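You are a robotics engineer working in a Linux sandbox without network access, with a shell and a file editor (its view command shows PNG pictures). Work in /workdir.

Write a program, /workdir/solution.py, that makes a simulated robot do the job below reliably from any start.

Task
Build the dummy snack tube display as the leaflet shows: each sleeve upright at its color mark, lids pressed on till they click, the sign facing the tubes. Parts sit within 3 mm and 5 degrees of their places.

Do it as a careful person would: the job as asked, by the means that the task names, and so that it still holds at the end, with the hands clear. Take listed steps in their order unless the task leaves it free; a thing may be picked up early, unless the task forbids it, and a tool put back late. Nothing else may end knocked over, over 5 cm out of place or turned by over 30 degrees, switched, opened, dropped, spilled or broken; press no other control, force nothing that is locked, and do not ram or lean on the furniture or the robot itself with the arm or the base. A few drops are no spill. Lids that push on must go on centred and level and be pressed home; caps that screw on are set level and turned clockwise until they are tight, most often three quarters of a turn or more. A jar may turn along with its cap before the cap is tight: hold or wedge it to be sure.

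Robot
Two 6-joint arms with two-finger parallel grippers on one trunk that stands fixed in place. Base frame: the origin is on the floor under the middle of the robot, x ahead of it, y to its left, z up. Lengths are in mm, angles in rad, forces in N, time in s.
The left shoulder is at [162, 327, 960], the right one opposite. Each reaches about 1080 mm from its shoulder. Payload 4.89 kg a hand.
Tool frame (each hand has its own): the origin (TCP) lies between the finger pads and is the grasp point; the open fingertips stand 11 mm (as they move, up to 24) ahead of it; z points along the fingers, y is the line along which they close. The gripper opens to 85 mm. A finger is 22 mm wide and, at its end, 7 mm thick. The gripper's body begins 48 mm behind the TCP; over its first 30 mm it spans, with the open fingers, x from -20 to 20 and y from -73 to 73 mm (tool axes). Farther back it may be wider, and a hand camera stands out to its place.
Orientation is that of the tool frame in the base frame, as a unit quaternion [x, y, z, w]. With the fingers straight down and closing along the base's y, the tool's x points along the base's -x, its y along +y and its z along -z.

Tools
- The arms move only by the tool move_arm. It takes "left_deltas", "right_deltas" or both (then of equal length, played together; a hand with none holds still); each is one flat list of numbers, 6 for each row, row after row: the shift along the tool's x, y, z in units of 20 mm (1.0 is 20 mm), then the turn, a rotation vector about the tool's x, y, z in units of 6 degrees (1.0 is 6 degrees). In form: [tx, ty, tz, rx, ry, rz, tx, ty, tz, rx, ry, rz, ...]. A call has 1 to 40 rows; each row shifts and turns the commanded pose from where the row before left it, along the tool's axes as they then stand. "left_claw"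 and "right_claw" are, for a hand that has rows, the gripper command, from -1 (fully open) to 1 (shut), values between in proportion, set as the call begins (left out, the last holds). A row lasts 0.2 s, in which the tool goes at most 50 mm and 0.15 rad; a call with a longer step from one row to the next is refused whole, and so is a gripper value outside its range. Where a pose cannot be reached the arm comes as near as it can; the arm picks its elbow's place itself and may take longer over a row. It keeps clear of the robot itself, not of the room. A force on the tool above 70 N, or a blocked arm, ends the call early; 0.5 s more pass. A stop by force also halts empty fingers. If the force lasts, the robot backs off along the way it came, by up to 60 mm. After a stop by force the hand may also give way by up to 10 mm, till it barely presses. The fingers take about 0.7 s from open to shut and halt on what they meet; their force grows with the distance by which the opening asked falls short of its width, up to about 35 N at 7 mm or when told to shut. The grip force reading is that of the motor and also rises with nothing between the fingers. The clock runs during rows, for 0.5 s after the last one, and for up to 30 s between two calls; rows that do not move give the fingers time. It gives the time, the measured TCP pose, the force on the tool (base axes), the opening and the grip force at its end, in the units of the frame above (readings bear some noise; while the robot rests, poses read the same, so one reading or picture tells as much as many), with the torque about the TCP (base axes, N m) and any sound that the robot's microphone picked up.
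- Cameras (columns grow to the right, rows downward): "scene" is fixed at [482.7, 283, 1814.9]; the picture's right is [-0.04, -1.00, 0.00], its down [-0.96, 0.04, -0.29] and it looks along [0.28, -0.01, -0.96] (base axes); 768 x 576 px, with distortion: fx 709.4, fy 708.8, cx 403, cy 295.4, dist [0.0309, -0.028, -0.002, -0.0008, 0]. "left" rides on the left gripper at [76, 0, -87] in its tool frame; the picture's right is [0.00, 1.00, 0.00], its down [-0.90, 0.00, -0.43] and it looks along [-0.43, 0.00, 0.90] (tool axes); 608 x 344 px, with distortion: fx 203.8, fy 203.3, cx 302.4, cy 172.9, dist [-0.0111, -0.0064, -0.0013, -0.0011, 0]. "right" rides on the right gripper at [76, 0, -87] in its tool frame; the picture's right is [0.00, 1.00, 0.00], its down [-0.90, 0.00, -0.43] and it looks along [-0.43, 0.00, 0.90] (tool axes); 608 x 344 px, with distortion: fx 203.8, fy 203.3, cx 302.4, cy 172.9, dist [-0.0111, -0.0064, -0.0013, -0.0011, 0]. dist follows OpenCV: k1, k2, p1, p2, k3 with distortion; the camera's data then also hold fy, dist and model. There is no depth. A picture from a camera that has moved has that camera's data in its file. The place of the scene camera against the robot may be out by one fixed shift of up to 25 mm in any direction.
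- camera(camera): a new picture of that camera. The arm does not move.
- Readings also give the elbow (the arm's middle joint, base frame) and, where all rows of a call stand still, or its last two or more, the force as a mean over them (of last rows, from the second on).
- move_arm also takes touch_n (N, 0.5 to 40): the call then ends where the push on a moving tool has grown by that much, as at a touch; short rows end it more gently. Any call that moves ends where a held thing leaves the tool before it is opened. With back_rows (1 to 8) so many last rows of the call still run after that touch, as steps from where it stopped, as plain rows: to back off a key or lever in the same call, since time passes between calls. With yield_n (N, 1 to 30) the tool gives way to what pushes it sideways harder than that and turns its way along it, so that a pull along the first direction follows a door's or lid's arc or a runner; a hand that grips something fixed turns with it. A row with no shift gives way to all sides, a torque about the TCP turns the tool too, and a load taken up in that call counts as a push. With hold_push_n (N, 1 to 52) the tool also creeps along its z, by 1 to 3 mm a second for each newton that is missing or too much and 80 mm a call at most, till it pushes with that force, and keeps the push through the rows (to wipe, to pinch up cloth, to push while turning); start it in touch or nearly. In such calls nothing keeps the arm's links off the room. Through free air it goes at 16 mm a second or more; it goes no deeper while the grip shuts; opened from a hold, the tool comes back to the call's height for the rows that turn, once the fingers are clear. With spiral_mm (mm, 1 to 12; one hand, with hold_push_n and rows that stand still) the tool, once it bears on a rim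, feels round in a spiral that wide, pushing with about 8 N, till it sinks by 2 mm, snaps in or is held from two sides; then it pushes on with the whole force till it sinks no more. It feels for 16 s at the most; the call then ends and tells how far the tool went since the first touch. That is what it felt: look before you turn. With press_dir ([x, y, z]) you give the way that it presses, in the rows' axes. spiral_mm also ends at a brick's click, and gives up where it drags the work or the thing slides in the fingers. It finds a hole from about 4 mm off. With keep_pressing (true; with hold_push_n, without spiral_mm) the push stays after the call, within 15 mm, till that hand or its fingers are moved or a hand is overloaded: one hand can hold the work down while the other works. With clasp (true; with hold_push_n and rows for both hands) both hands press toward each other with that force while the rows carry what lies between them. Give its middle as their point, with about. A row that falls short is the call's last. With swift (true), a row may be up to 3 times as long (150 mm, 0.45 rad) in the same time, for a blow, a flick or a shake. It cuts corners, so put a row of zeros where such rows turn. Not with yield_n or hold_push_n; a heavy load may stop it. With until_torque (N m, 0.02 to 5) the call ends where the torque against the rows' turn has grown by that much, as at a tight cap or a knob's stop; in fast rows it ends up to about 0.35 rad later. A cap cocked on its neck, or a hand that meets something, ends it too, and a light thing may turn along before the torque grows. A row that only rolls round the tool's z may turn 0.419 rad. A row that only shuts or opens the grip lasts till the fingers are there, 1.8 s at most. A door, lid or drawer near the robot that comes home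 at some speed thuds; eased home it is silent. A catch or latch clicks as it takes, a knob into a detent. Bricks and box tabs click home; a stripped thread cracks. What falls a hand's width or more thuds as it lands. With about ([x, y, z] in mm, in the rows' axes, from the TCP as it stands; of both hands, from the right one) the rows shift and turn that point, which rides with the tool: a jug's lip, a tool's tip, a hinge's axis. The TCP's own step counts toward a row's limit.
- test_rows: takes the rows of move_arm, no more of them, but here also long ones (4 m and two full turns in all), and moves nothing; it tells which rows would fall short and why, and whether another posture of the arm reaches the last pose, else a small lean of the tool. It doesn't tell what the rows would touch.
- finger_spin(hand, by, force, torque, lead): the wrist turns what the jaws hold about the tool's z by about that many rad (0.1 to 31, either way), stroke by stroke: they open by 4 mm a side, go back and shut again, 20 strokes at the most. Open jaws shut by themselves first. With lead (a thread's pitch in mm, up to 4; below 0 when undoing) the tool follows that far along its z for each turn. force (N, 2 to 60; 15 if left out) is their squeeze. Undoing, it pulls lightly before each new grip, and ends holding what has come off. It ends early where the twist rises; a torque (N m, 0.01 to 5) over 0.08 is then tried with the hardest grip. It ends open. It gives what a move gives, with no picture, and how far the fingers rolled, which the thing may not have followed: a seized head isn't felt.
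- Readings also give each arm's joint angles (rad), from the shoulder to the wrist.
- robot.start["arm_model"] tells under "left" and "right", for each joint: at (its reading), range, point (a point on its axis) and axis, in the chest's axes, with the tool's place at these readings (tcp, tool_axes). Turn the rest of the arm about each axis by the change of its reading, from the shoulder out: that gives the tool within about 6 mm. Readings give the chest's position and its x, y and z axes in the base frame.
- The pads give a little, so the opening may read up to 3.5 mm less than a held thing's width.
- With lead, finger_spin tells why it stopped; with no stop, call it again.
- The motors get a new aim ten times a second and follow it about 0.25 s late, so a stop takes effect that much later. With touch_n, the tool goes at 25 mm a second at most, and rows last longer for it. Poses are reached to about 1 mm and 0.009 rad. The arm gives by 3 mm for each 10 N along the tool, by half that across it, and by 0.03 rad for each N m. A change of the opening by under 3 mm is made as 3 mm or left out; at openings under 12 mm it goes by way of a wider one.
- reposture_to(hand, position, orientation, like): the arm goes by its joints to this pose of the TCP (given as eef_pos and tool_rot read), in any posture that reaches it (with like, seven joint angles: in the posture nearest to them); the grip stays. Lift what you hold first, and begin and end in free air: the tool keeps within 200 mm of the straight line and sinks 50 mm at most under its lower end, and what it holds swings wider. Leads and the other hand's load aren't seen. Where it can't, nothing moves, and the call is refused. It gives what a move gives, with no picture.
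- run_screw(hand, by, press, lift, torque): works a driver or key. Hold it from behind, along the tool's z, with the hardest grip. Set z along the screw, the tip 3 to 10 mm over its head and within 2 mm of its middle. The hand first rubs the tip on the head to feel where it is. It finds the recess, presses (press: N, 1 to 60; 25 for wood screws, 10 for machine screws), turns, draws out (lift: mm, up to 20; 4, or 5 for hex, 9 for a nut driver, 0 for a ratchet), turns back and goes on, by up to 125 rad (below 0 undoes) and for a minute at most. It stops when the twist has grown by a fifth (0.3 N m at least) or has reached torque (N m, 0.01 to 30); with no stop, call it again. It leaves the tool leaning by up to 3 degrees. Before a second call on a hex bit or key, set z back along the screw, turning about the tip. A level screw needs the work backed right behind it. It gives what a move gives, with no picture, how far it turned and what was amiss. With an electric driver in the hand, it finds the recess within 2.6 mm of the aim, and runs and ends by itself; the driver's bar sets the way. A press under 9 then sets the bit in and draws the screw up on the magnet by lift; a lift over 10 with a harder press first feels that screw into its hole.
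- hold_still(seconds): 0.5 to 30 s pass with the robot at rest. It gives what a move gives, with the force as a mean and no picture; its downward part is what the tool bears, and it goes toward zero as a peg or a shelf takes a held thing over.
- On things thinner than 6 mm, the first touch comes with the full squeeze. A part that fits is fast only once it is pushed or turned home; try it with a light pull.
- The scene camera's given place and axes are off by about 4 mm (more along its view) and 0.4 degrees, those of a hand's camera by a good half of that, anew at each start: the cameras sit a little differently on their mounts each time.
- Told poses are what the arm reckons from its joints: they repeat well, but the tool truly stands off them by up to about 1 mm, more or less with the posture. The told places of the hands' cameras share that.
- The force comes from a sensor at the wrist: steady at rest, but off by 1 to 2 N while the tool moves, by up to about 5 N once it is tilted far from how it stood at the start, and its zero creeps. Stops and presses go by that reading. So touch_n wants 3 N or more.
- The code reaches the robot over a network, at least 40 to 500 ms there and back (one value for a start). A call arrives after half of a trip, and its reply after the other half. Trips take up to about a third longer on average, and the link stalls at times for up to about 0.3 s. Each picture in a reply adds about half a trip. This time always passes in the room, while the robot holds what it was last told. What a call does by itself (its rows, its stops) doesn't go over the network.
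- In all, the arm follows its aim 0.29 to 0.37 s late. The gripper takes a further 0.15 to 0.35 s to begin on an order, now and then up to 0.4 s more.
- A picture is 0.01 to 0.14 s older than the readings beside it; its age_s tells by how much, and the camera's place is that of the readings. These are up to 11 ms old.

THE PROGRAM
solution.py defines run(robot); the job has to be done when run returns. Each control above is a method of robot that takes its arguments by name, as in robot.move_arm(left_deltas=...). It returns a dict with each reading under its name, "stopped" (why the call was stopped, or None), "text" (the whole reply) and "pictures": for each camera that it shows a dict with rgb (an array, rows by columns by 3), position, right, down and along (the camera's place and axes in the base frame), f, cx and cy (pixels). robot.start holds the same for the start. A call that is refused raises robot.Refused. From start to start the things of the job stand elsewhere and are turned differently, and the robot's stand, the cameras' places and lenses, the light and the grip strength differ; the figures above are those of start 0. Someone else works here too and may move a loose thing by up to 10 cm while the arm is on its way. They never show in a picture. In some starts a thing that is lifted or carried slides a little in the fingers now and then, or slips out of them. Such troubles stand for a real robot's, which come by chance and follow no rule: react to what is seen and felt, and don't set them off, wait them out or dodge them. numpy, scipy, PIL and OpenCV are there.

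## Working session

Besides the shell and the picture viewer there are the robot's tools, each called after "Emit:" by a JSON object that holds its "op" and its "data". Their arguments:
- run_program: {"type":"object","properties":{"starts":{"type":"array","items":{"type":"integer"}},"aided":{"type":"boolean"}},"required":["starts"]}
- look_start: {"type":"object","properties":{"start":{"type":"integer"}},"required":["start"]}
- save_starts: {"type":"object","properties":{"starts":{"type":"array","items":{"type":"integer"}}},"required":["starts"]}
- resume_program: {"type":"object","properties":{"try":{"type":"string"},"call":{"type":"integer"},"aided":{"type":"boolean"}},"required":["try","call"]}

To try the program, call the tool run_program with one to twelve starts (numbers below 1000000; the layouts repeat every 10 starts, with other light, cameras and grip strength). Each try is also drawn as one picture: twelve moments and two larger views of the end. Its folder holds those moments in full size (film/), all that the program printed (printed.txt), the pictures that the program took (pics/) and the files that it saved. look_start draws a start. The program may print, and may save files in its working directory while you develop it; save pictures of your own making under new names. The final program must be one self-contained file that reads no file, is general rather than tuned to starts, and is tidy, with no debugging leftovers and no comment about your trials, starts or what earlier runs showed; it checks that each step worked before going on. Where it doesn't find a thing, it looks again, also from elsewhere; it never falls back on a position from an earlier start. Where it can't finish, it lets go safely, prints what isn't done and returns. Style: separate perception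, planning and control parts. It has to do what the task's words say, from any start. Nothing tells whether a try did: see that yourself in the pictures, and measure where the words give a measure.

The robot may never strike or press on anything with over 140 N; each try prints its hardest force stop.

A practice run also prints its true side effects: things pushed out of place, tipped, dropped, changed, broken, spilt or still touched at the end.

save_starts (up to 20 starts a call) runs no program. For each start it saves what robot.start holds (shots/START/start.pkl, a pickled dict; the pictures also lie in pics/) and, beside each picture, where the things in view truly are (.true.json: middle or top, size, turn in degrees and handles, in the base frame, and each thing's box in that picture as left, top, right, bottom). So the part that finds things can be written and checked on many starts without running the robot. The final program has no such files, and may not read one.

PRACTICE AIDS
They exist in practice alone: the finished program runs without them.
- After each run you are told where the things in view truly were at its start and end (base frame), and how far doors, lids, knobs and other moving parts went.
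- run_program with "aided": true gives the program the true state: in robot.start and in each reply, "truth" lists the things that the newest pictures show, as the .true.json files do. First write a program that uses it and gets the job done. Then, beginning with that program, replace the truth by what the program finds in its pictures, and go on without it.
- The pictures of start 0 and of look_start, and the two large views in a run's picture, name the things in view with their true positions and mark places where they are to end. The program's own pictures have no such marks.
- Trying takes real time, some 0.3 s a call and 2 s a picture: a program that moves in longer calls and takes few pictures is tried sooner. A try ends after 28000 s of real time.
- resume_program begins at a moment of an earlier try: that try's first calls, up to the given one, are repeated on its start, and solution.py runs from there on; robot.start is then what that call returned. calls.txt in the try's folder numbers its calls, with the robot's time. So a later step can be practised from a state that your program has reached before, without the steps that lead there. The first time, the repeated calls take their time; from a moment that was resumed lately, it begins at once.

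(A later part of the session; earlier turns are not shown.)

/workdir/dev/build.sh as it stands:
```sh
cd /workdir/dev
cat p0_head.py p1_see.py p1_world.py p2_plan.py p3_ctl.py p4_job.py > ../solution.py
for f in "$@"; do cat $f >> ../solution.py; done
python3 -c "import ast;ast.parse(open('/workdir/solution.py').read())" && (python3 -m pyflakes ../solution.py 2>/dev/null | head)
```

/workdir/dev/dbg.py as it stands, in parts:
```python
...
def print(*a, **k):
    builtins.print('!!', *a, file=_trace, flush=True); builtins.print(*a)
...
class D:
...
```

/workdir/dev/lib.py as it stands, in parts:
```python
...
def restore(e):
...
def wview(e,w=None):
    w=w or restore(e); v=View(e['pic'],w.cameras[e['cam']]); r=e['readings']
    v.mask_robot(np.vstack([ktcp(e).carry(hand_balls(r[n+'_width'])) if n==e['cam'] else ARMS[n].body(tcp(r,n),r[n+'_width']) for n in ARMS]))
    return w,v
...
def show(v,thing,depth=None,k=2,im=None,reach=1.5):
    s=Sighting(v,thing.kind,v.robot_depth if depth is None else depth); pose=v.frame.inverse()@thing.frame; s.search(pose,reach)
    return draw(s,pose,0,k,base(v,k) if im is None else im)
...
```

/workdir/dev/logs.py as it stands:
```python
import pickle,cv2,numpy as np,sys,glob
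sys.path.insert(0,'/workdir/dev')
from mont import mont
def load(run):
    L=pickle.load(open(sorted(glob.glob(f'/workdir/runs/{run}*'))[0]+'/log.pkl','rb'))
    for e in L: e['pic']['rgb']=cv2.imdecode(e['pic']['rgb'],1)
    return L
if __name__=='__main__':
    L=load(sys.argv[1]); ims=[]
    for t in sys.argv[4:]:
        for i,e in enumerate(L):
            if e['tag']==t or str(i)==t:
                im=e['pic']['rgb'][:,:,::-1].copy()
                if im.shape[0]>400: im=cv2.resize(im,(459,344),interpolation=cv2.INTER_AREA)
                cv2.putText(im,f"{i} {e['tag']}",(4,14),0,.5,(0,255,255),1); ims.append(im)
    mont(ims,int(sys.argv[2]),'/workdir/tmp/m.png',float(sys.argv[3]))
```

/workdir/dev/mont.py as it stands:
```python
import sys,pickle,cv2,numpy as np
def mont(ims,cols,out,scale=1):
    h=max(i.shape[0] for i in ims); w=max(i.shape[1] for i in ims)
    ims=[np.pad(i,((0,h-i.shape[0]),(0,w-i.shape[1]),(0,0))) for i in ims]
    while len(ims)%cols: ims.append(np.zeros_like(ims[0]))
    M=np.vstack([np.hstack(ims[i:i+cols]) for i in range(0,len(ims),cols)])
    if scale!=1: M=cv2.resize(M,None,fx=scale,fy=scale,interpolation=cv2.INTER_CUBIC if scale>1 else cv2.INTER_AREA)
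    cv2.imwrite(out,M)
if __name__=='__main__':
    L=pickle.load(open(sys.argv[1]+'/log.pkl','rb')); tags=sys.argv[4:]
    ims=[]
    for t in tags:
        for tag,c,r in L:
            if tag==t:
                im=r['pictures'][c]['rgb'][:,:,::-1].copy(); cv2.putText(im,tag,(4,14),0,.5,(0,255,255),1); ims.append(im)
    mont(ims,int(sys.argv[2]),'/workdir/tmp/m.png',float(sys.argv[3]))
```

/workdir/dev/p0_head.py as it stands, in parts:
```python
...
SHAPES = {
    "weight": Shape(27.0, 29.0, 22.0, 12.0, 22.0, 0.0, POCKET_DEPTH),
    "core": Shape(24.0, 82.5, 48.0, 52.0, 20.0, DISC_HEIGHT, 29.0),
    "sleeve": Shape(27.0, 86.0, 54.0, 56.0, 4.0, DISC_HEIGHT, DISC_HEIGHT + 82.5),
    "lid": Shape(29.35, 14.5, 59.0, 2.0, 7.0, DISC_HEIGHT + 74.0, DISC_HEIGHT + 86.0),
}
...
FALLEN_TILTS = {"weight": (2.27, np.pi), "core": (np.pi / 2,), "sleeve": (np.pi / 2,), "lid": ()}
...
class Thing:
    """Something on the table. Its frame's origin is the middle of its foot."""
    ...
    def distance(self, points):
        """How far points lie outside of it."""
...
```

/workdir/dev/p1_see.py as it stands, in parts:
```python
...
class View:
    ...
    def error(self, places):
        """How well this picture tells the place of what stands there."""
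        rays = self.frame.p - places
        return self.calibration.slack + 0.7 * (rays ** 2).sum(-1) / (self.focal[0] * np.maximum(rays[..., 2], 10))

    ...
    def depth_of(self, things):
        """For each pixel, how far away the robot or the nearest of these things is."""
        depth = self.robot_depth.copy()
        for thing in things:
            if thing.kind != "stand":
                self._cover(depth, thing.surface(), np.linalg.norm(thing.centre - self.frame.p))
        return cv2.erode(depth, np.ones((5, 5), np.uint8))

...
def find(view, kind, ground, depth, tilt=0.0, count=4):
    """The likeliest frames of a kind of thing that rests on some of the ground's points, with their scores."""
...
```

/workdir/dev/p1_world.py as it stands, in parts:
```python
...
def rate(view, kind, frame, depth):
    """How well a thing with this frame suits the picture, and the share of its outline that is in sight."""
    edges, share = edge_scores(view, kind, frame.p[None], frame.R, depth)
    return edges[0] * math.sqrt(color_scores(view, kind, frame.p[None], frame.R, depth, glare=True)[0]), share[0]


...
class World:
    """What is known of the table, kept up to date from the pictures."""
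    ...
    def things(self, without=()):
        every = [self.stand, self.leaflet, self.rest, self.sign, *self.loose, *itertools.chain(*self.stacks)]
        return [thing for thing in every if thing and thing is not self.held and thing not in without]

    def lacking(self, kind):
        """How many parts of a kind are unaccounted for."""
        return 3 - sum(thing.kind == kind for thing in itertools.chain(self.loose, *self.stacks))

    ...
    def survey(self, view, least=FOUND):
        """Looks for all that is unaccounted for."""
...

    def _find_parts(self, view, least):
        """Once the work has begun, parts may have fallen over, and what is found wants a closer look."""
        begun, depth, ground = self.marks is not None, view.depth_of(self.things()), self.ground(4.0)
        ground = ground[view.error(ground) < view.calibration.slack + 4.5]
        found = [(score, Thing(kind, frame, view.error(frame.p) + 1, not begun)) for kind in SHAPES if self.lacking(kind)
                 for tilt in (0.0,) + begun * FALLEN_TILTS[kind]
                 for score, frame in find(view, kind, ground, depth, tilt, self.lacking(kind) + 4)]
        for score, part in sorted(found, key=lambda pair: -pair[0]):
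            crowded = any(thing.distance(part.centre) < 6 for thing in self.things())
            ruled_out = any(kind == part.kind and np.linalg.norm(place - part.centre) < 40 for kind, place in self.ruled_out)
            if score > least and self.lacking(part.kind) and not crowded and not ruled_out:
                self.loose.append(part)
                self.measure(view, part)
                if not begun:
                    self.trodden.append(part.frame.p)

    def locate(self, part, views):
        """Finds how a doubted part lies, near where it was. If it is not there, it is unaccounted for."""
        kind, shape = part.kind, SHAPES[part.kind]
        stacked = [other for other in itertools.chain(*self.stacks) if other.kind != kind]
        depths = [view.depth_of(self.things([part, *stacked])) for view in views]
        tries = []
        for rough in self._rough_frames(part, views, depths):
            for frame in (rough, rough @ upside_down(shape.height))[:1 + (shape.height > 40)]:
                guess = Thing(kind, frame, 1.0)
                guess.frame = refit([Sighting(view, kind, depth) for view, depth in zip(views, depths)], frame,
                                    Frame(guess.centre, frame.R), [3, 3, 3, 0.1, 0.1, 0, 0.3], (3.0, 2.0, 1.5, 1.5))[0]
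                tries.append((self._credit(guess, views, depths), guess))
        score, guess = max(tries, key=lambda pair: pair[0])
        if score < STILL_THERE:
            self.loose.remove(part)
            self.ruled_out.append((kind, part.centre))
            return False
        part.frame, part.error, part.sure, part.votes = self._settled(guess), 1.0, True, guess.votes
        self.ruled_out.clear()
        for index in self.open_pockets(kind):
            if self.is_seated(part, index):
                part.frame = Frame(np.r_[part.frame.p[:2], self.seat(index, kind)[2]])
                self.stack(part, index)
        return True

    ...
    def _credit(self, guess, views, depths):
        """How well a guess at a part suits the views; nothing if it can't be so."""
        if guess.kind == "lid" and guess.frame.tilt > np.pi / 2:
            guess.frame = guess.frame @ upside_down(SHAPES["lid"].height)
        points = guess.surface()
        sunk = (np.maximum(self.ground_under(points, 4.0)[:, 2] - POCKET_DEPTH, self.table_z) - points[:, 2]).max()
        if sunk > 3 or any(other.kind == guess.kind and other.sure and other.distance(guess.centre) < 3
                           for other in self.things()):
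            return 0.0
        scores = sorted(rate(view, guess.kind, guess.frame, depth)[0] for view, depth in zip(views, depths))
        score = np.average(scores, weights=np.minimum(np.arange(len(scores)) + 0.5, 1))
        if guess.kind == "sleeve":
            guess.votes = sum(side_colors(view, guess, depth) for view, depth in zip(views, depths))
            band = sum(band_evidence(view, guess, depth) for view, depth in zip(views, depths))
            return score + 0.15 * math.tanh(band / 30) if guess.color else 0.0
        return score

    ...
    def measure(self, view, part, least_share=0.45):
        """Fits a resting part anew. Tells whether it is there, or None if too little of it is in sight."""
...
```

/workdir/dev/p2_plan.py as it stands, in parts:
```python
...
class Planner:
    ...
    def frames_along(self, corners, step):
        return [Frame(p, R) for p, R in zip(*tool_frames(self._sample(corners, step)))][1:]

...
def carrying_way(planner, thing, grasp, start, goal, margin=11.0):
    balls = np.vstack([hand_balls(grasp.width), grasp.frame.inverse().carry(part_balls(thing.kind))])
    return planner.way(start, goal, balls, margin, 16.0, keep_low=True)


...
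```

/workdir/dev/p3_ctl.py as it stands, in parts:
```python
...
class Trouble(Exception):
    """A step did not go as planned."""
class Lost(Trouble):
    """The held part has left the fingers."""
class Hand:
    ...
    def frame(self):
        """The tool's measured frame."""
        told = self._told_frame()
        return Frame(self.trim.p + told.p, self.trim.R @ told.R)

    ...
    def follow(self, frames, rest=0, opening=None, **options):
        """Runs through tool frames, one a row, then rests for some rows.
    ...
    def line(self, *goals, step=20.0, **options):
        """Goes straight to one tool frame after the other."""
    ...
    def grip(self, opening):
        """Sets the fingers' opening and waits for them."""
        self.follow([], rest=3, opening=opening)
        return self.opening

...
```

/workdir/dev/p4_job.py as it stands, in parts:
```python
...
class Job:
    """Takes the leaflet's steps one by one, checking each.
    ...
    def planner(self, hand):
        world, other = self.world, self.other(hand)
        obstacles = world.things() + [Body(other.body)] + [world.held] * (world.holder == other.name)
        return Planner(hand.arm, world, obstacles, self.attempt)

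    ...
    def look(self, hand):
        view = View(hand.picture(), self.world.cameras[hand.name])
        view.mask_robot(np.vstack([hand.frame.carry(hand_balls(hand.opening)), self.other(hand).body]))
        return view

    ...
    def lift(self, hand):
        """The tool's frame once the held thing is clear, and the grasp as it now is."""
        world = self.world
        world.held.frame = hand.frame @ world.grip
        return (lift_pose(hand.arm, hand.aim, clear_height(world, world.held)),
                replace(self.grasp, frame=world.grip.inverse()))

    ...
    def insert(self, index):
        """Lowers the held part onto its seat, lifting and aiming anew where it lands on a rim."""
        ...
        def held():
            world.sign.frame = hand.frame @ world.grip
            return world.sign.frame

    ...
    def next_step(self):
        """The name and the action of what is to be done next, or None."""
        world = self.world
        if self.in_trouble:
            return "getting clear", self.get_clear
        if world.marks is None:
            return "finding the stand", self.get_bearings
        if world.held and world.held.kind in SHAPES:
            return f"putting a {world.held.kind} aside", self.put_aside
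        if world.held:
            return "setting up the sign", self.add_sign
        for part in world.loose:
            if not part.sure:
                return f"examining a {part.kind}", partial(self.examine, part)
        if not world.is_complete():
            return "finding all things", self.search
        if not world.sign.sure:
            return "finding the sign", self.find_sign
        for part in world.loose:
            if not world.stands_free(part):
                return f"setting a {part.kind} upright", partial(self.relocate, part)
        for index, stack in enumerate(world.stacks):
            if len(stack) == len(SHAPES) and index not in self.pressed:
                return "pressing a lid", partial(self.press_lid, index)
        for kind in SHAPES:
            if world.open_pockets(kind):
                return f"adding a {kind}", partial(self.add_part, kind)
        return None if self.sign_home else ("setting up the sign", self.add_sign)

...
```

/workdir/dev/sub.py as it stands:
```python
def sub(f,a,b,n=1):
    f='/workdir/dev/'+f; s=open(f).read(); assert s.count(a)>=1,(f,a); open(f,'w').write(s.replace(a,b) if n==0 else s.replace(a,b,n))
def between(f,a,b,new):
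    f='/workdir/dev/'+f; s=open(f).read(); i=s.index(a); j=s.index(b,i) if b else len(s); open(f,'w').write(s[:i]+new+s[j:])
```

View /workdir/tmp/m.png

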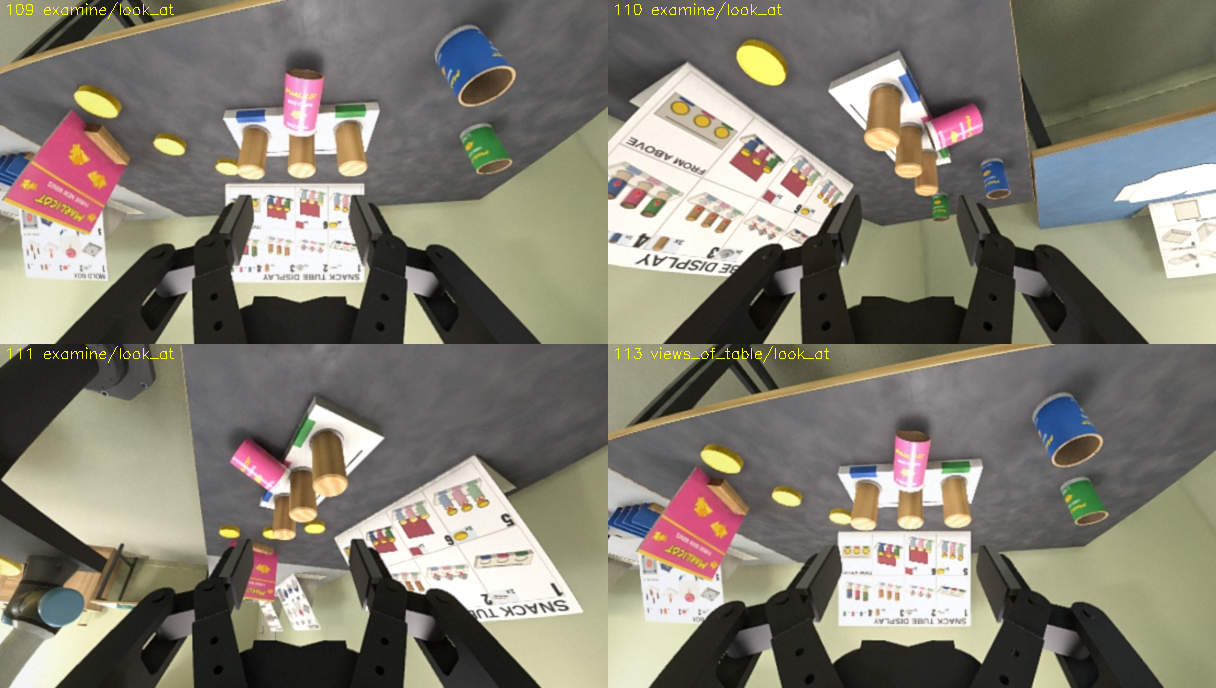

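```bash
cd /workdir; cat > dev/t_loc.py <<'E'
exec(open('/workdir/dev/lib.py').read())
import time
run, idx = sys.argv[1], [int(a) for a in sys.argv[2:]]
L = load(run); w = restore(L[idx[-1]]); views = [wview(L[i], w)[1] for i in idx]
part = [p for p in w.loose if not p.sure][0]
T = [t for t in L[idx[0]]['truth'] if t['name'].endswith(part.kind)]; print([(t['centre'], t['tilt']) for t in T])
c0 = World._credit; G = []
def c(s, g, v, d):
    o = c0(s, g, v, d); G.append((o, g)); print(f"{o:.2f}", g.centre, g.frame.R[:, 2], np.round([rate(a, g.kind, g.frame, b)[0] for a, b in zip(v, d)], 2), g.votes); return o
World._credit = c
t = time.time(); print(w.locate(part, views), time.time() - t)
g = max(G, key=lambda p: p[0])[1]
cv2.imwrite('tmp/m.png', np.vstack([show(v, g, k=2)[:450] for v in views[:2]]))
E
python3 dev/t_loc.py 032_start46 109 110 111
```

```text
[([883.0, 671.0, 783.0], 0), ([717.0, 331.0, 777.0], 108), ([687.0, 550.0, 783.0], 0)]
0.00 [795.45 313.58 806.09] [0.03 0.03 1.  ] [0.44 0.39 0.45] [0. 0. 0.]
0.00 [794.29 316.22 807.24] [-0.09 -0.11 -0.99] [0.02 0.39 0.26] [0. 2. 0.]
0.00 [718.01 330.27 775.02] [-0.91  0.27 -0.31] [0.57 0.63 0.55] [0. 0. 0.]
0.21 [717.3  330.37 776.46] [ 0.92 -0.26  0.29] [0.37 0.47 0.12] [  0. 138.   0.]
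0.00 [794.06 316.31 806.52] [ 0.04 -0.    1.  ] [0.45 0.41 0.45] [0. 0. 0.]
0.00 [798.15 317.23 804.29] [-0.   -0.11 -0.99] [-0.02  0.36  0.2 ] [0. 2. 0.]
0.00 [718.   330.26 774.98] [-0.91  0.27 -0.3 ] [0.57 0.62 0.55] [0. 0. 0.]
0.21 [717.29 330.36 776.46] [ 0.92 -0.26  0.29] [0.37 0.47 0.12] [  0. 138.   0.]
False 9.771257877349854
```

```bash
cd /workdir; for d in runs/01[5-9]* runs/021* runs/026* runs/032*; do echo "$(basename $d): $(grep -h "left the" $d/printed.txt | sed -e 's/adding a //' -e 's/: stopped in row \([0-9]*\).*/@\1/' -e 's/: the.*/?/' | tr '\n' ' ')"; done | paste -sd' ' | fold -w 200
```

```text
015_start21:  016_start21:  017_start22:  017_start23: weight 1@3  017_start25:  017_start26: core 3@4 lid 3@8  017_start27:  017_start28: core 1@8  017_start29:  018_start24:  018_start25:  019_start
24:  021_start30: weight@5 core@6  021_start31: weight@15  021_start32:  021_start33:  021_start34: weight@3  021_start35:  021_start36:  021_start37:  021_start38:  021_start39:  026_start40:  026_st
art41:  026_start42:  026_start43:  026_start44:  026_start45:  026_start46: sleeve@3 sleeve? sleeve@3 sleeve?  026_start47:  026_start48: sleeve@3 sleeve? sleeve? sleeve? sleeve? sleeve?  026_start49
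: weight@3  032_start44:  032_start46: weight@3 weight@15 sleeve@3 sleeve?  032_start47:  032_start49: 
```

```bash
cd /workdir; cat > tmp/e.py <<'E'
import sys; sys.path.insert(0,'/workdir/dev')
from sub import *
sub('p1_world.py', 'if sunk > 3 or any', 'if sunk > 5 or any')
between('p1_world.py', '    def _find_parts(', '    def locate(', '''    def _find_parts(self, view, least):
        """Once the work has begun, parts may have fallen over, and what is found wants a closer look.

        A poorer likeness will do near the place where a thing was missed.
        """
        begun, depth, ground = self.marks is not None, view.depth_of(self.things()), self.ground(4.0)
        ground = ground[view.error(ground) < view.calibration.slack + 4.5]
        found = [(score + 0.2 * (self.last_seen is not None and math.dist(frame.p[:2], self.last_seen[:2]) < 200),
                  Thing(kind, frame, view.error(frame.p) + 1, not begun))
                 for kind in SHAPES if self.lacking(kind) for tilt in (0.0,) + begun * FALLEN_TILTS[kind]
                 for score, frame in find(view, kind, ground, depth, tilt, self.lacking(kind) + 4)]
        for score, part in sorted(found, key=lambda pair: -pair[0]):
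            crowded = any(thing.distance(part.centre) < 6 for thing in self.things())
            ruled_out = any(kind == part.kind and np.linalg.norm(place - part.centre) < 40 for kind, place in self.ruled_out)
            if score < least or not self.lacking(part.kind) or crowded or ruled_out:
                continue
            self.measure(view, part)
            if not begun:
                self.trodden.append(part.frame.p)
            elif part.color and part.color in [thing.color for thing in self.things()]:
                continue
            self.loose.append(part)

''')
E
python3 tmp/e.py; python3 dev/t_loc.py 032_start46 109 110 111; cat > dev/t_srv.py <<'E'
exec(open('/workdir/dev/lib.py').read())
run, idx = sys.argv[1], [int(a) for a in sys.argv[2:]]
L = load(run)
for i in idx:
    w, v = wview(L[i]); n = len(w.loose); w.survey(v); print(i, L[i]['cam'], [(p.kind, p.color, p.centre, round(p.frame.tilt, 2)) for p in w.loose[n:]])
E
python3 dev/t_srv.py 032_start46 112 113 114 115
```

```text
[([883.0, 671.0, 783.0], 0), ([717.0, 331.0, 777.0], 108), ([687.0, 550.0, 783.0], 0)]
0.00 [795.45 313.58 806.09] [0.03 0.03 1.  ] [0.44 0.39 0.45] [0. 0. 0.]
0.00 [794.29 316.22 807.24] [-0.09 -0.11 -0.99] [0.02 0.39 0.26] [0. 2. 0.]
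0.74 [718.01 330.27 775.02] [-0.91  0.27 -0.31] [0.57 0.63 0.55] [  0. 158.   0.]
0.21 [717.3  330.37 776.46] [ 0.92 -0.26  0.29] [0.37 0.47 0.12] [  0. 138.   0.]
0.00 [794.06 316.31 806.52] [ 0.04 -0.    1.  ] [0.45 0.41 0.45] [0. 0. 0.]
0.00 [798.15 317.23 804.29] [-0.   -0.11 -0.99] [-0.02  0.36  0.2 ] [0. 2. 0.]
0.74 [718.   330.26 774.98] [-0.91  0.27 -0.3 ] [0.57 0.62 0.55] [  0. 158.   0.]
0.21 [717.29 330.36 776.46] [ 0.92 -0.26  0.29] [0.37 0.47 0.12] [  0. 138.   0.]
True 10.411336898803711
112 scene [('sleeve', 'pink', array([716.77, 313.62, 766.4 ]), 1.57)]
113 left [('sleeve', None, array([722.48, 346.37, 766.4 ]), 1.57)]
114 left [('sleeve', None, array([813.48, 363.27, 789.4 ]), 1.57)]
115 left [('sleeve', None, array([321.25, 286.68, 766.4 ]), 1.57)]
```

```bash
cd /workdir; cat > dev/x_fault.py <<'E'

FAULT = dict(weight=0.25, core=0.35, sleeve=0.35, lid=0.3, sign=0.0); FSEED = 1
_carry0 = Job.carry
def _carry(job, hand, hover):
    if not hasattr(D, 'rng'):
        D.rng = np.random.default_rng(FSEED + int(job.rig.robot.start['pictures']['scene']['f'] * 1000)); D.faults = 0
    kind = job.world.held.kind
    if D.rng.random() > FAULT[kind] * (1 if job.attempt == 0 else 0.3) or D.faults >= 5:
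        return _carry0(job, hand, hover)
    D.faults += 1
    world, planner, (lift, grasp) = job.world, job.planner(hand), job.lift(hand)
    way = carrying_way(planner, world.held, grasp, lift, hover)
    if way is None: raise Trouble("there is no way")
    hand.line(lift, step=7.0)
    frames = planner.frames_along(way, 22.0); k = int(D.rng.random() * len(frames))
    if k: hand.follow(frames[:k])
    hand.follow(frames[k:k + 3], opening=grasp.width + 5)
    hand.grip(grasp.width - grasp.squeeze)
    raise Lost(f"FAULT {kind} at {k}/{len(frames)} z {(hand.frame @ world.grip).p[2] - 740:.0f}")
Job.carry = _carry
E
sh dev/build.sh dbg.py x_fault.py
```

```text
(no output)
```

Emit:
{"op": "run_program", "data": {"starts": [50,51,52,53,55,56], "aided": true}}

```text
start 50: the program ran to its end; ended at 543 s after 129 calls; force stops 0; side effects: none; picture: runs/036_start50/film.png
truly, at the start (base frame, mm): display stand middle [809.0, 293.0, 751.0], turned -88.0 degrees; ballast weight middle [704.0, 99.0, 754.0], turned -179.0 degrees; wooden core middle [752.0, 489.0, 781.0], turned -59.0 degrees; green sleeve middle [754.0, 579.0, 783.0], turned 65.0 degrees; ballast weight middle [944.0, 350.0, 754.0], turned -56.0 degrees; wooden core middle [664.0, 391.0, 781.0], turned 46.0 degrees; pink sleeve middle [843.0, 582.0, 783.0], turned 11.0 degrees; ballast weight middle [680.0, 253.0, 754.0], turned 141.0 degrees; wooden core middle [870.0, 480.0, 781.0], turned 95.0 degrees; blue sleeve middle [668.0, 620.0, 783.0], turned -111.0 degrees; display sign middle [830.0, -108.0, 835.0], turned -162.0 degrees; tube lid middle [673.0, -7.0, 747.0], turned 149.0 degrees; tube lid middle [857.0, 92.0, 747.0], turned 74.0 degrees; tube lid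 middle [975.0, 64.0, 747.0], turned 166.0 degrees; sign rest middle [829.0, -105.0, 750.0], turned -72.0 degrees
truly, at the end (base frame, mm): display stand middle [809.0, 293.0, 751.0], turned -88.0 degrees; ballast weight middle [704.0, 99.0, 754.0], turned -179.0 degrees; wooden core middle [752.0, 489.0, 781.0], turned -59.0 degrees; green sleeve middle [754.0, 579.0, 783.0], turned 65.0 degrees; ballast weight middle [884.0, 377.0, 767.0], turned -65.0 degrees; wooden core middle [664.0, 391.0, 781.0], turned 46.0 degrees; pink sleeve middle [843.0, 582.0, 783.0], turned 11.0 degrees; ballast weight middle [796.0, 292.0, 772.0], turned 141.0 degrees; wooden core middle [870.0, 480.0, 781.0], turned 95.0 degrees; blue sleeve middle [668.0, 620.0, 783.0], turned -111.0 degrees; display sign middle [830.0, -108.0, 835.0], turned -162.0 degrees; tube lid middle [673.0, -7.0, 747.0], turned 149.0 degrees; tube lid middle [857.0, 92.0, 747.0], turned 74.0 degrees; tube lid middle [975.0, 64.0, 747.0], turned 166.0 degrees
adding a weight: FAULT weight at 3/9 z 41
setting a weight upright: the weight is not where it was
setting a weight upright: the weight is not where it was
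setting a weight upright: the weight is not where it was
setting a weight upright: the weight is no longer there
setting a weight upright: the weight is no longer there
Not done: weight 1, weight 3, core 1, core 2, core 3, sleeve 1, sleeve 2, sleeve 3, lid 1, lid 2, lid 3, the press on lid 1, the press on lid 2, the press on lid 3, the sign.
t=543 cpu=261 pics=55

start 51: the program ran to its end; ended at 1111 s after 494 calls; force stops 0; side effects: none; picture: runs/036_start51/film.png
truly, at the start (base frame, mm): display stand middle [766.0, 323.0, 751.0], turned 139.0 degrees; ballast weight middle [652.0, 117.0, 754.0], turned -93.0 degrees; wooden core middle [744.0, 671.0, 781.0], turned 74.0 degrees; green sleeve middle [775.0, 570.0, 783.0], turned 13.0 degrees; ballast weight middle [967.0, 257.0, 754.0], turned 4.0 degrees; wooden core middle [856.0, 672.0, 781.0], turned 107.0 degrees; pink sleeve middle [954.0, 567.0, 783.0], turned 56.0 degrees; ballast weight middle [981.0, 132.0, 754.0], turned 146.0 degrees; wooden core middle [981.0, 396.0, 781.0], turned 44.0 degrees; blue sleeve middle [690.0, 515.0, 783.0], turned 151.0 degrees; display sign middle [877.0, -129.0, 835.0], turned -172.0 degrees; tube lid middle [745.0, -54.0, 747.0], turned 19.0 degrees; tube lid middle [800.0, 105.0, 747.0], turned -21.0 degrees; tube lid middle [882.0, 6.0, 747.0], turned -92.0 degrees
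truly, at the end (base frame, mm): display stand middle [766.0, 323.0, 751.0], turned 139.0 degrees; ballast weight middle [841.0, 277.0, 772.0], turned -92.0 degrees; green sleeve middle [840.0, 277.0, 810.0], turned -116.0 degrees; ballast weight middle [776.0, 333.0, 772.0], turned 4.0 degrees; pink sleeve middle [775.0, 333.0, 810.0], turned 110.0 degrees; ballast weight middle [710.0, 391.0, 772.0], turned 147.0 degrees; blue sleeve middle [710.0, 391.0, 810.0], turned -150.0 degrees; display sign middle [737.0, 289.0, 836.0], turned 139.0 degrees; tube lid middle [710.0, 391.0, 848.0], turned 11.0 degrees; tube lid middle [775.0, 333.0, 848.0], turned -21.0 degrees; tube lid middle [840.0, 277.0, 848.0], turned -102.0 degrees
adding a core: FAULT core at 22/26 z 73
setting a core upright: the fingers met something on their way to the core
setting a core upright: the fingers met something on their way to the core
setting a core upright: the core can't be taken
adding a sleeve: FAULT sleeve at 22/25 z 121
adding a sleeve: FAULT sleeve at 11/20 z 110
adding a lid: FAULT lid at 8/20 z 76
adding a lid: FAULT lid at 13/32 z 22
The display is built.
t=1111 cpu=168 pics=187

start 52: the program ran to its end; ended at 774 s after 383 calls; force stops 0; side effects: none; picture: runs/036_start52/film.png
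truly, at the start (base frame, mm): display stand middle [820.0, 306.0, 751.0], turned -90.0 degrees; ballast weight middle [956.0, 229.0, 754.0], turned 6.0 degrees; wooden core middle [711.0, 684.0, 781.0], turned 75.0 degrees; green sleeve middle [788.0, 551.0, 783.0], turned -105.0 degrees; ballast weight middle [670.0, 169.0, 754.0], turned -35.0 degrees; wooden core middle [972.0, 438.0, 781.0], turned -61.0 degrees; pink sleeve middle [967.0, 556.0, 783.0], turned -126.0 degrees; ballast weight middle [924.0, 116.0, 754.0], turned 13.0 degrees; wooden core middle [710.0, 444.0, 781.0], turned 36.0 degrees; blue sleeve middle [678.0, 566.0, 783.0], turned 159.0 degrees; display sign middle [772.0, -129.0, 835.0], turned -150.0 degrees; tube lid middle [667.0, -6.0, 747.0], turned 3.0 degrees; tube lid middle [771.0, 86.0, 747.0], turned -99.0 degrees; tube lid middle [933.0, -35.0, 747.0], turned 97.0 degrees; sign rest middle [771.0, -127.0, 750.0], turned -60.0 degrees
truly, at the end (base frame, mm): display stand middle [820.0, 306.0, 751.0], turned -90.0 degrees; ballast weight middle [806.0, 306.0, 772.0], turned 1.0 degrees; green sleeve middle [807.0, 392.0, 810.0], turned -151.0 degrees; ballast weight middle [807.0, 393.0, 772.0], turned -35.0 degrees; pink sleeve middle [807.0, 307.0, 810.0], turned -98.0 degrees; ballast weight middle [806.0, 219.0, 772.0], turned 13.0 degrees; blue sleeve middle [806.0, 219.0, 810.0], turned 159.0 degrees; display sign middle [865.0, 306.0, 836.0], turned -90.0 degrees; tube lid middle [806.0, 219.0, 848.0], turned 3.0 degrees; tube lid middle [807.0, 307.0, 848.0], turned -99.0 degrees; tube lid middle [807.0, 392.0, 848.0], turned 67.0 degrees
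adding a weight: FAULT weight at 1/10 z 44
adding a core: FAULT core at 3/12 z 71
adding a core: FAULT core at 0/12 z 42
adding a sleeve: FAULT sleeve at 18/19 z 119
adding a sleeve: FAULT sleeve at 1/21 z 19
The display is built.
t=774 cpu=112 pics=144

start 53: the program ran to its end; ended at 648 s after 322 calls; force stops 0; side effects: none; picture: runs/036_start53/film.png
truly, at the start (base frame, mm): display stand middle [851.0, 446.0, 751.0], turned -91.0 degrees; ballast weight middle [656.0, 307.0, 754.0], turned 160.0 degrees; wooden core middle [972.0, 466.0, 781.0], turned 116.0 degrees; green sleeve middle [710.0, 441.0, 783.0], turned 141.0 degrees; ballast weight middle [756.0, 173.0, 754.0], turned -173.0 degrees; wooden core middle [973.0, 265.0, 781.0], turned -42.0 degrees; pink sleeve middle [856.0, 688.0, 783.0], turned -175.0 degrees; ballast weight middle [909.0, 168.0, 754.0], turned 94.0 degrees; wooden core middle [986.0, 665.0, 781.0], turned -162.0 degrees; blue sleeve middle [690.0, 585.0, 783.0], turned -99.0 degrees; display sign middle [796.0, -123.0, 835.0], turned -146.0 degrees; tube lid middle [700.0, 14.0, 747.0], turned -34.0 degrees; tube lid middle [823.0, 87.0, 747.0], turned -166.0 degrees; tube lid middle [998.0, 71.0, 747.0], turned 53.0 degrees
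truly, at the end (base frame, mm): display stand middle [851.0, 446.0, 751.0], turned -91.0 degrees; ballast weight middle [837.0, 447.0, 772.0], turned 160.0 degrees; green sleeve middle [837.0, 532.0, 810.0], turned 150.0 degrees; ballast weight middle [835.0, 359.0, 772.0], turned -173.0 degrees; pink sleeve middle [836.0, 447.0, 810.0], turned -174.0 degrees; ballast weight middle [838.0, 532.0, 772.0], turned 98.0 degrees; blue sleeve middle [834.0, 359.0, 810.0], turned -99.0 degrees; display sign middle [895.0, 445.0, 836.0], turned -91.0 degrees; tube lid middle [837.0, 532.0, 848.0], turned -37.0 degrees; tube lid middle [836.0, 447.0, 848.0], turned -166.0 degrees; tube lid middle [834.0, 359.0, 848.0], turned -7.0 degrees
adding a weight: the weight is no longer there
adding a core: FAULT core at 9/10 z 61
adding a core: FAULT core at 13/15 z 58
adding a lid: FAULT lid at 0/39 z 20
The display is built.
t=648 cpu=76 pics=122

start 55: the program ran to its end; ended at 952 s after 424 calls; force stops 0; side effects: none; picture: runs/036_start55/film.png
truly, at the start (base frame, mm): display stand middle [824.0, 327.0, 751.0], turned 148.0 degrees; ballast weight middle [671.0, 128.0, 754.0], turned -96.0 degrees; wooden core middle [762.0, 520.0, 781.0], turned 113.0 degrees; green sleeve middle [760.0, 611.0, 783.0], turned 25.0 degrees; ballast weight middle [800.0, 138.0, 754.0], turned -56.0 degrees; wooden core middle [990.0, 556.0, 781.0], turned -38.0 degrees; pink sleeve middle [869.0, 545.0, 783.0], turned -87.0 degrees; ballast weight middle [968.0, 114.0, 754.0], turned -166.0 degrees; wooden core middle [829.0, 688.0, 781.0], turned 178.0 degrees; blue sleeve middle [687.0, 717.0, 783.0], turned -11.0 degrees; display sign middle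 [825.0, -119.0, 835.0], turned -164.0 degrees; tube lid middle [700.0, -27.0, 747.0], turned -20.0 degrees; tube lid middle [864.0, 47.0, 747.0], turned 97.0 degrees; tube lid middle [973.0, -12.0, 747.0], turned 40.0 degrees; sign rest middle [824.0, -117.0, 750.0], turned -74.0 degrees
truly, at the end (base frame, mm): display stand middle [770.0, 398.0, 751.0], turned 150.0 degrees; ballast weight middle [852.0, 367.0, 772.0], turned -98.0 degrees; green sleeve middle [851.0, 367.0, 810.0], turned 23.0 degrees; ballast weight middle [777.0, 411.0, 772.0], turned -64.0 degrees; pink sleeve middle [777.0, 410.0, 810.0], turned -88.0 degrees; ballast weight middle [702.0, 454.0, 772.0], turned -166.0 degrees; blue sleeve middle [701.0, 454.0, 810.0], turned -21.0 degrees; display sign middle [748.0, 360.0, 836.0], turned 150.0 degrees; tube lid middle [851.0, 367.0, 848.0], turned -20.0 degrees; tube lid middle [777.0, 410.0, 848.0], turned 63.0 degrees; tube lid middle [701.0, 454.0, 848.0], turned 39.0 degrees
adding a weight: FAULT weight at 1/13 z 33
adding a weight: the stand has been moved
adding a weight: stopped in row 7 (left hand): the held thing left the tool; the commanded pose is now the measured one
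adding a core: FAULT core at 7/34 z 21
adding a sleeve: FAULT sleeve at 4/22 z 21
adding a sleeve: FAULT sleeve at 14/29 z 44
adding a lid: FAULT lid at 12/26 z 36
adding a lid: the lid doesn't sit right
The display is built.
t=952 cpu=128 pics=159

start 56: the program ran to its end; ended at 789 s after 371 calls; force stops 0; side effects: none; picture: runs/036_start56/film.png
truly, at the start (base frame, mm): display stand middle [811.0, 315.0, 751.0], turned -96.0 degrees; ballast weight middle [741.0, 103.0, 754.0], turned 85.0 degrees; wooden core middle [687.0, 439.0, 781.0], turned 8.0 degrees; green sleeve middle [883.0, 671.0, 783.0], turned 86.0 degrees; ballast weight middle [668.0, 287.0, 754.0], turned -87.0 degrees; wooden core middle [787.0, 563.0, 781.0], turned -103.0 degrees; pink sleeve middle [869.0, 554.0, 783.0], turned 1.0 degrees; ballast weight middle [951.0, 269.0, 754.0], turned -89.0 degrees; wooden core middle [970.0, 518.0, 781.0], turned -147.0 degrees; blue sleeve middle [687.0, 551.0, 783.0], turned -56.0 degrees; display sign middle [775.0, -130.0, 835.0], turned 157.0 degrees; tube lid middle [678.0, -18.0, 747.0], turned 162.0 degrees; tube lid middle [805.0, 22.0, 747.0], turned -95.0 degrees; tube lid middle [913.0, 104.0, 747.0], turned -164.0 degrees; sign rest middle [776.0, -127.0, 750.0], turned -113.0 degrees
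truly, at the end (base frame, mm): display stand middle [811.0, 315.0, 751.0], turned -96.0 degrees; ballast weight middle [806.0, 404.0, 772.0], turned 68.0 degrees; green sleeve middle [807.0, 403.0, 810.0], turned 97.0 degrees; ballast weight middle [798.0, 317.0, 772.0], turned -85.0 degrees; pink sleeve middle [798.0, 317.0, 810.0], turned 5.0 degrees; ballast weight middle [789.0, 230.0, 772.0], turned -89.0 degrees; blue sleeve middle [790.0, 229.0, 810.0], turned -56.0 degrees; display sign middle [856.0, 311.0, 836.0], turned -96.0 degrees; tube lid middle [807.0, 403.0, 848.0], turned 172.0 degrees; tube lid middle [790.0, 229.0, 848.0], turned -96.0 degrees; tube lid middle [798.0, 317.0, 848.0], turned -164.0 degrees
adding a weight: FAULT weight at 2/8 z 44
adding a weight: FAULT weight at 4/25 z 21
adding a core: FAULT core at 12/16 z 72
adding a sleeve: FAULT sleeve at 4/23 z 20
adding a sleeve: FAULT sleeve at 9/21 z 56
The display is built.
t=789 cpu=102 pics=141
```

```bash
cd /workdir; ls; ls dev; wc -l dev/p*.py
```

```text
dev
pics
runs
shots
solution.py
start0
tmp
build.sh
dbg.py
e1.py
e2.py
e3.py
lib.py
lib0.py
logs.py
m1.py
mk_held.py
mont.py
old
p0_head.py
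p1_see.py
p1_world.py
p2_plan.py
p3_ctl.py
p4_job.py
resume.py
show.sh
sub.py
sumry.sh
t2.py
t3.py
t_cal.py
t_cal2.py
t_dims.py
t_find.py
t_grip.py
t_hand.py
t_held.py
t_kin.py
t_loc.py
t_pdims.py
t_plan.py
t_srv.py
x_dent.py
x_fault.py
x_sign.py
   242 dev/p0_head.py
   471 dev/p1_see.py
   479 dev/p1_world.py
   659 dev/p2_plan.py
   150 dev/p3_ctl.py
   580 dev/p4_job.py
  2581 total
```

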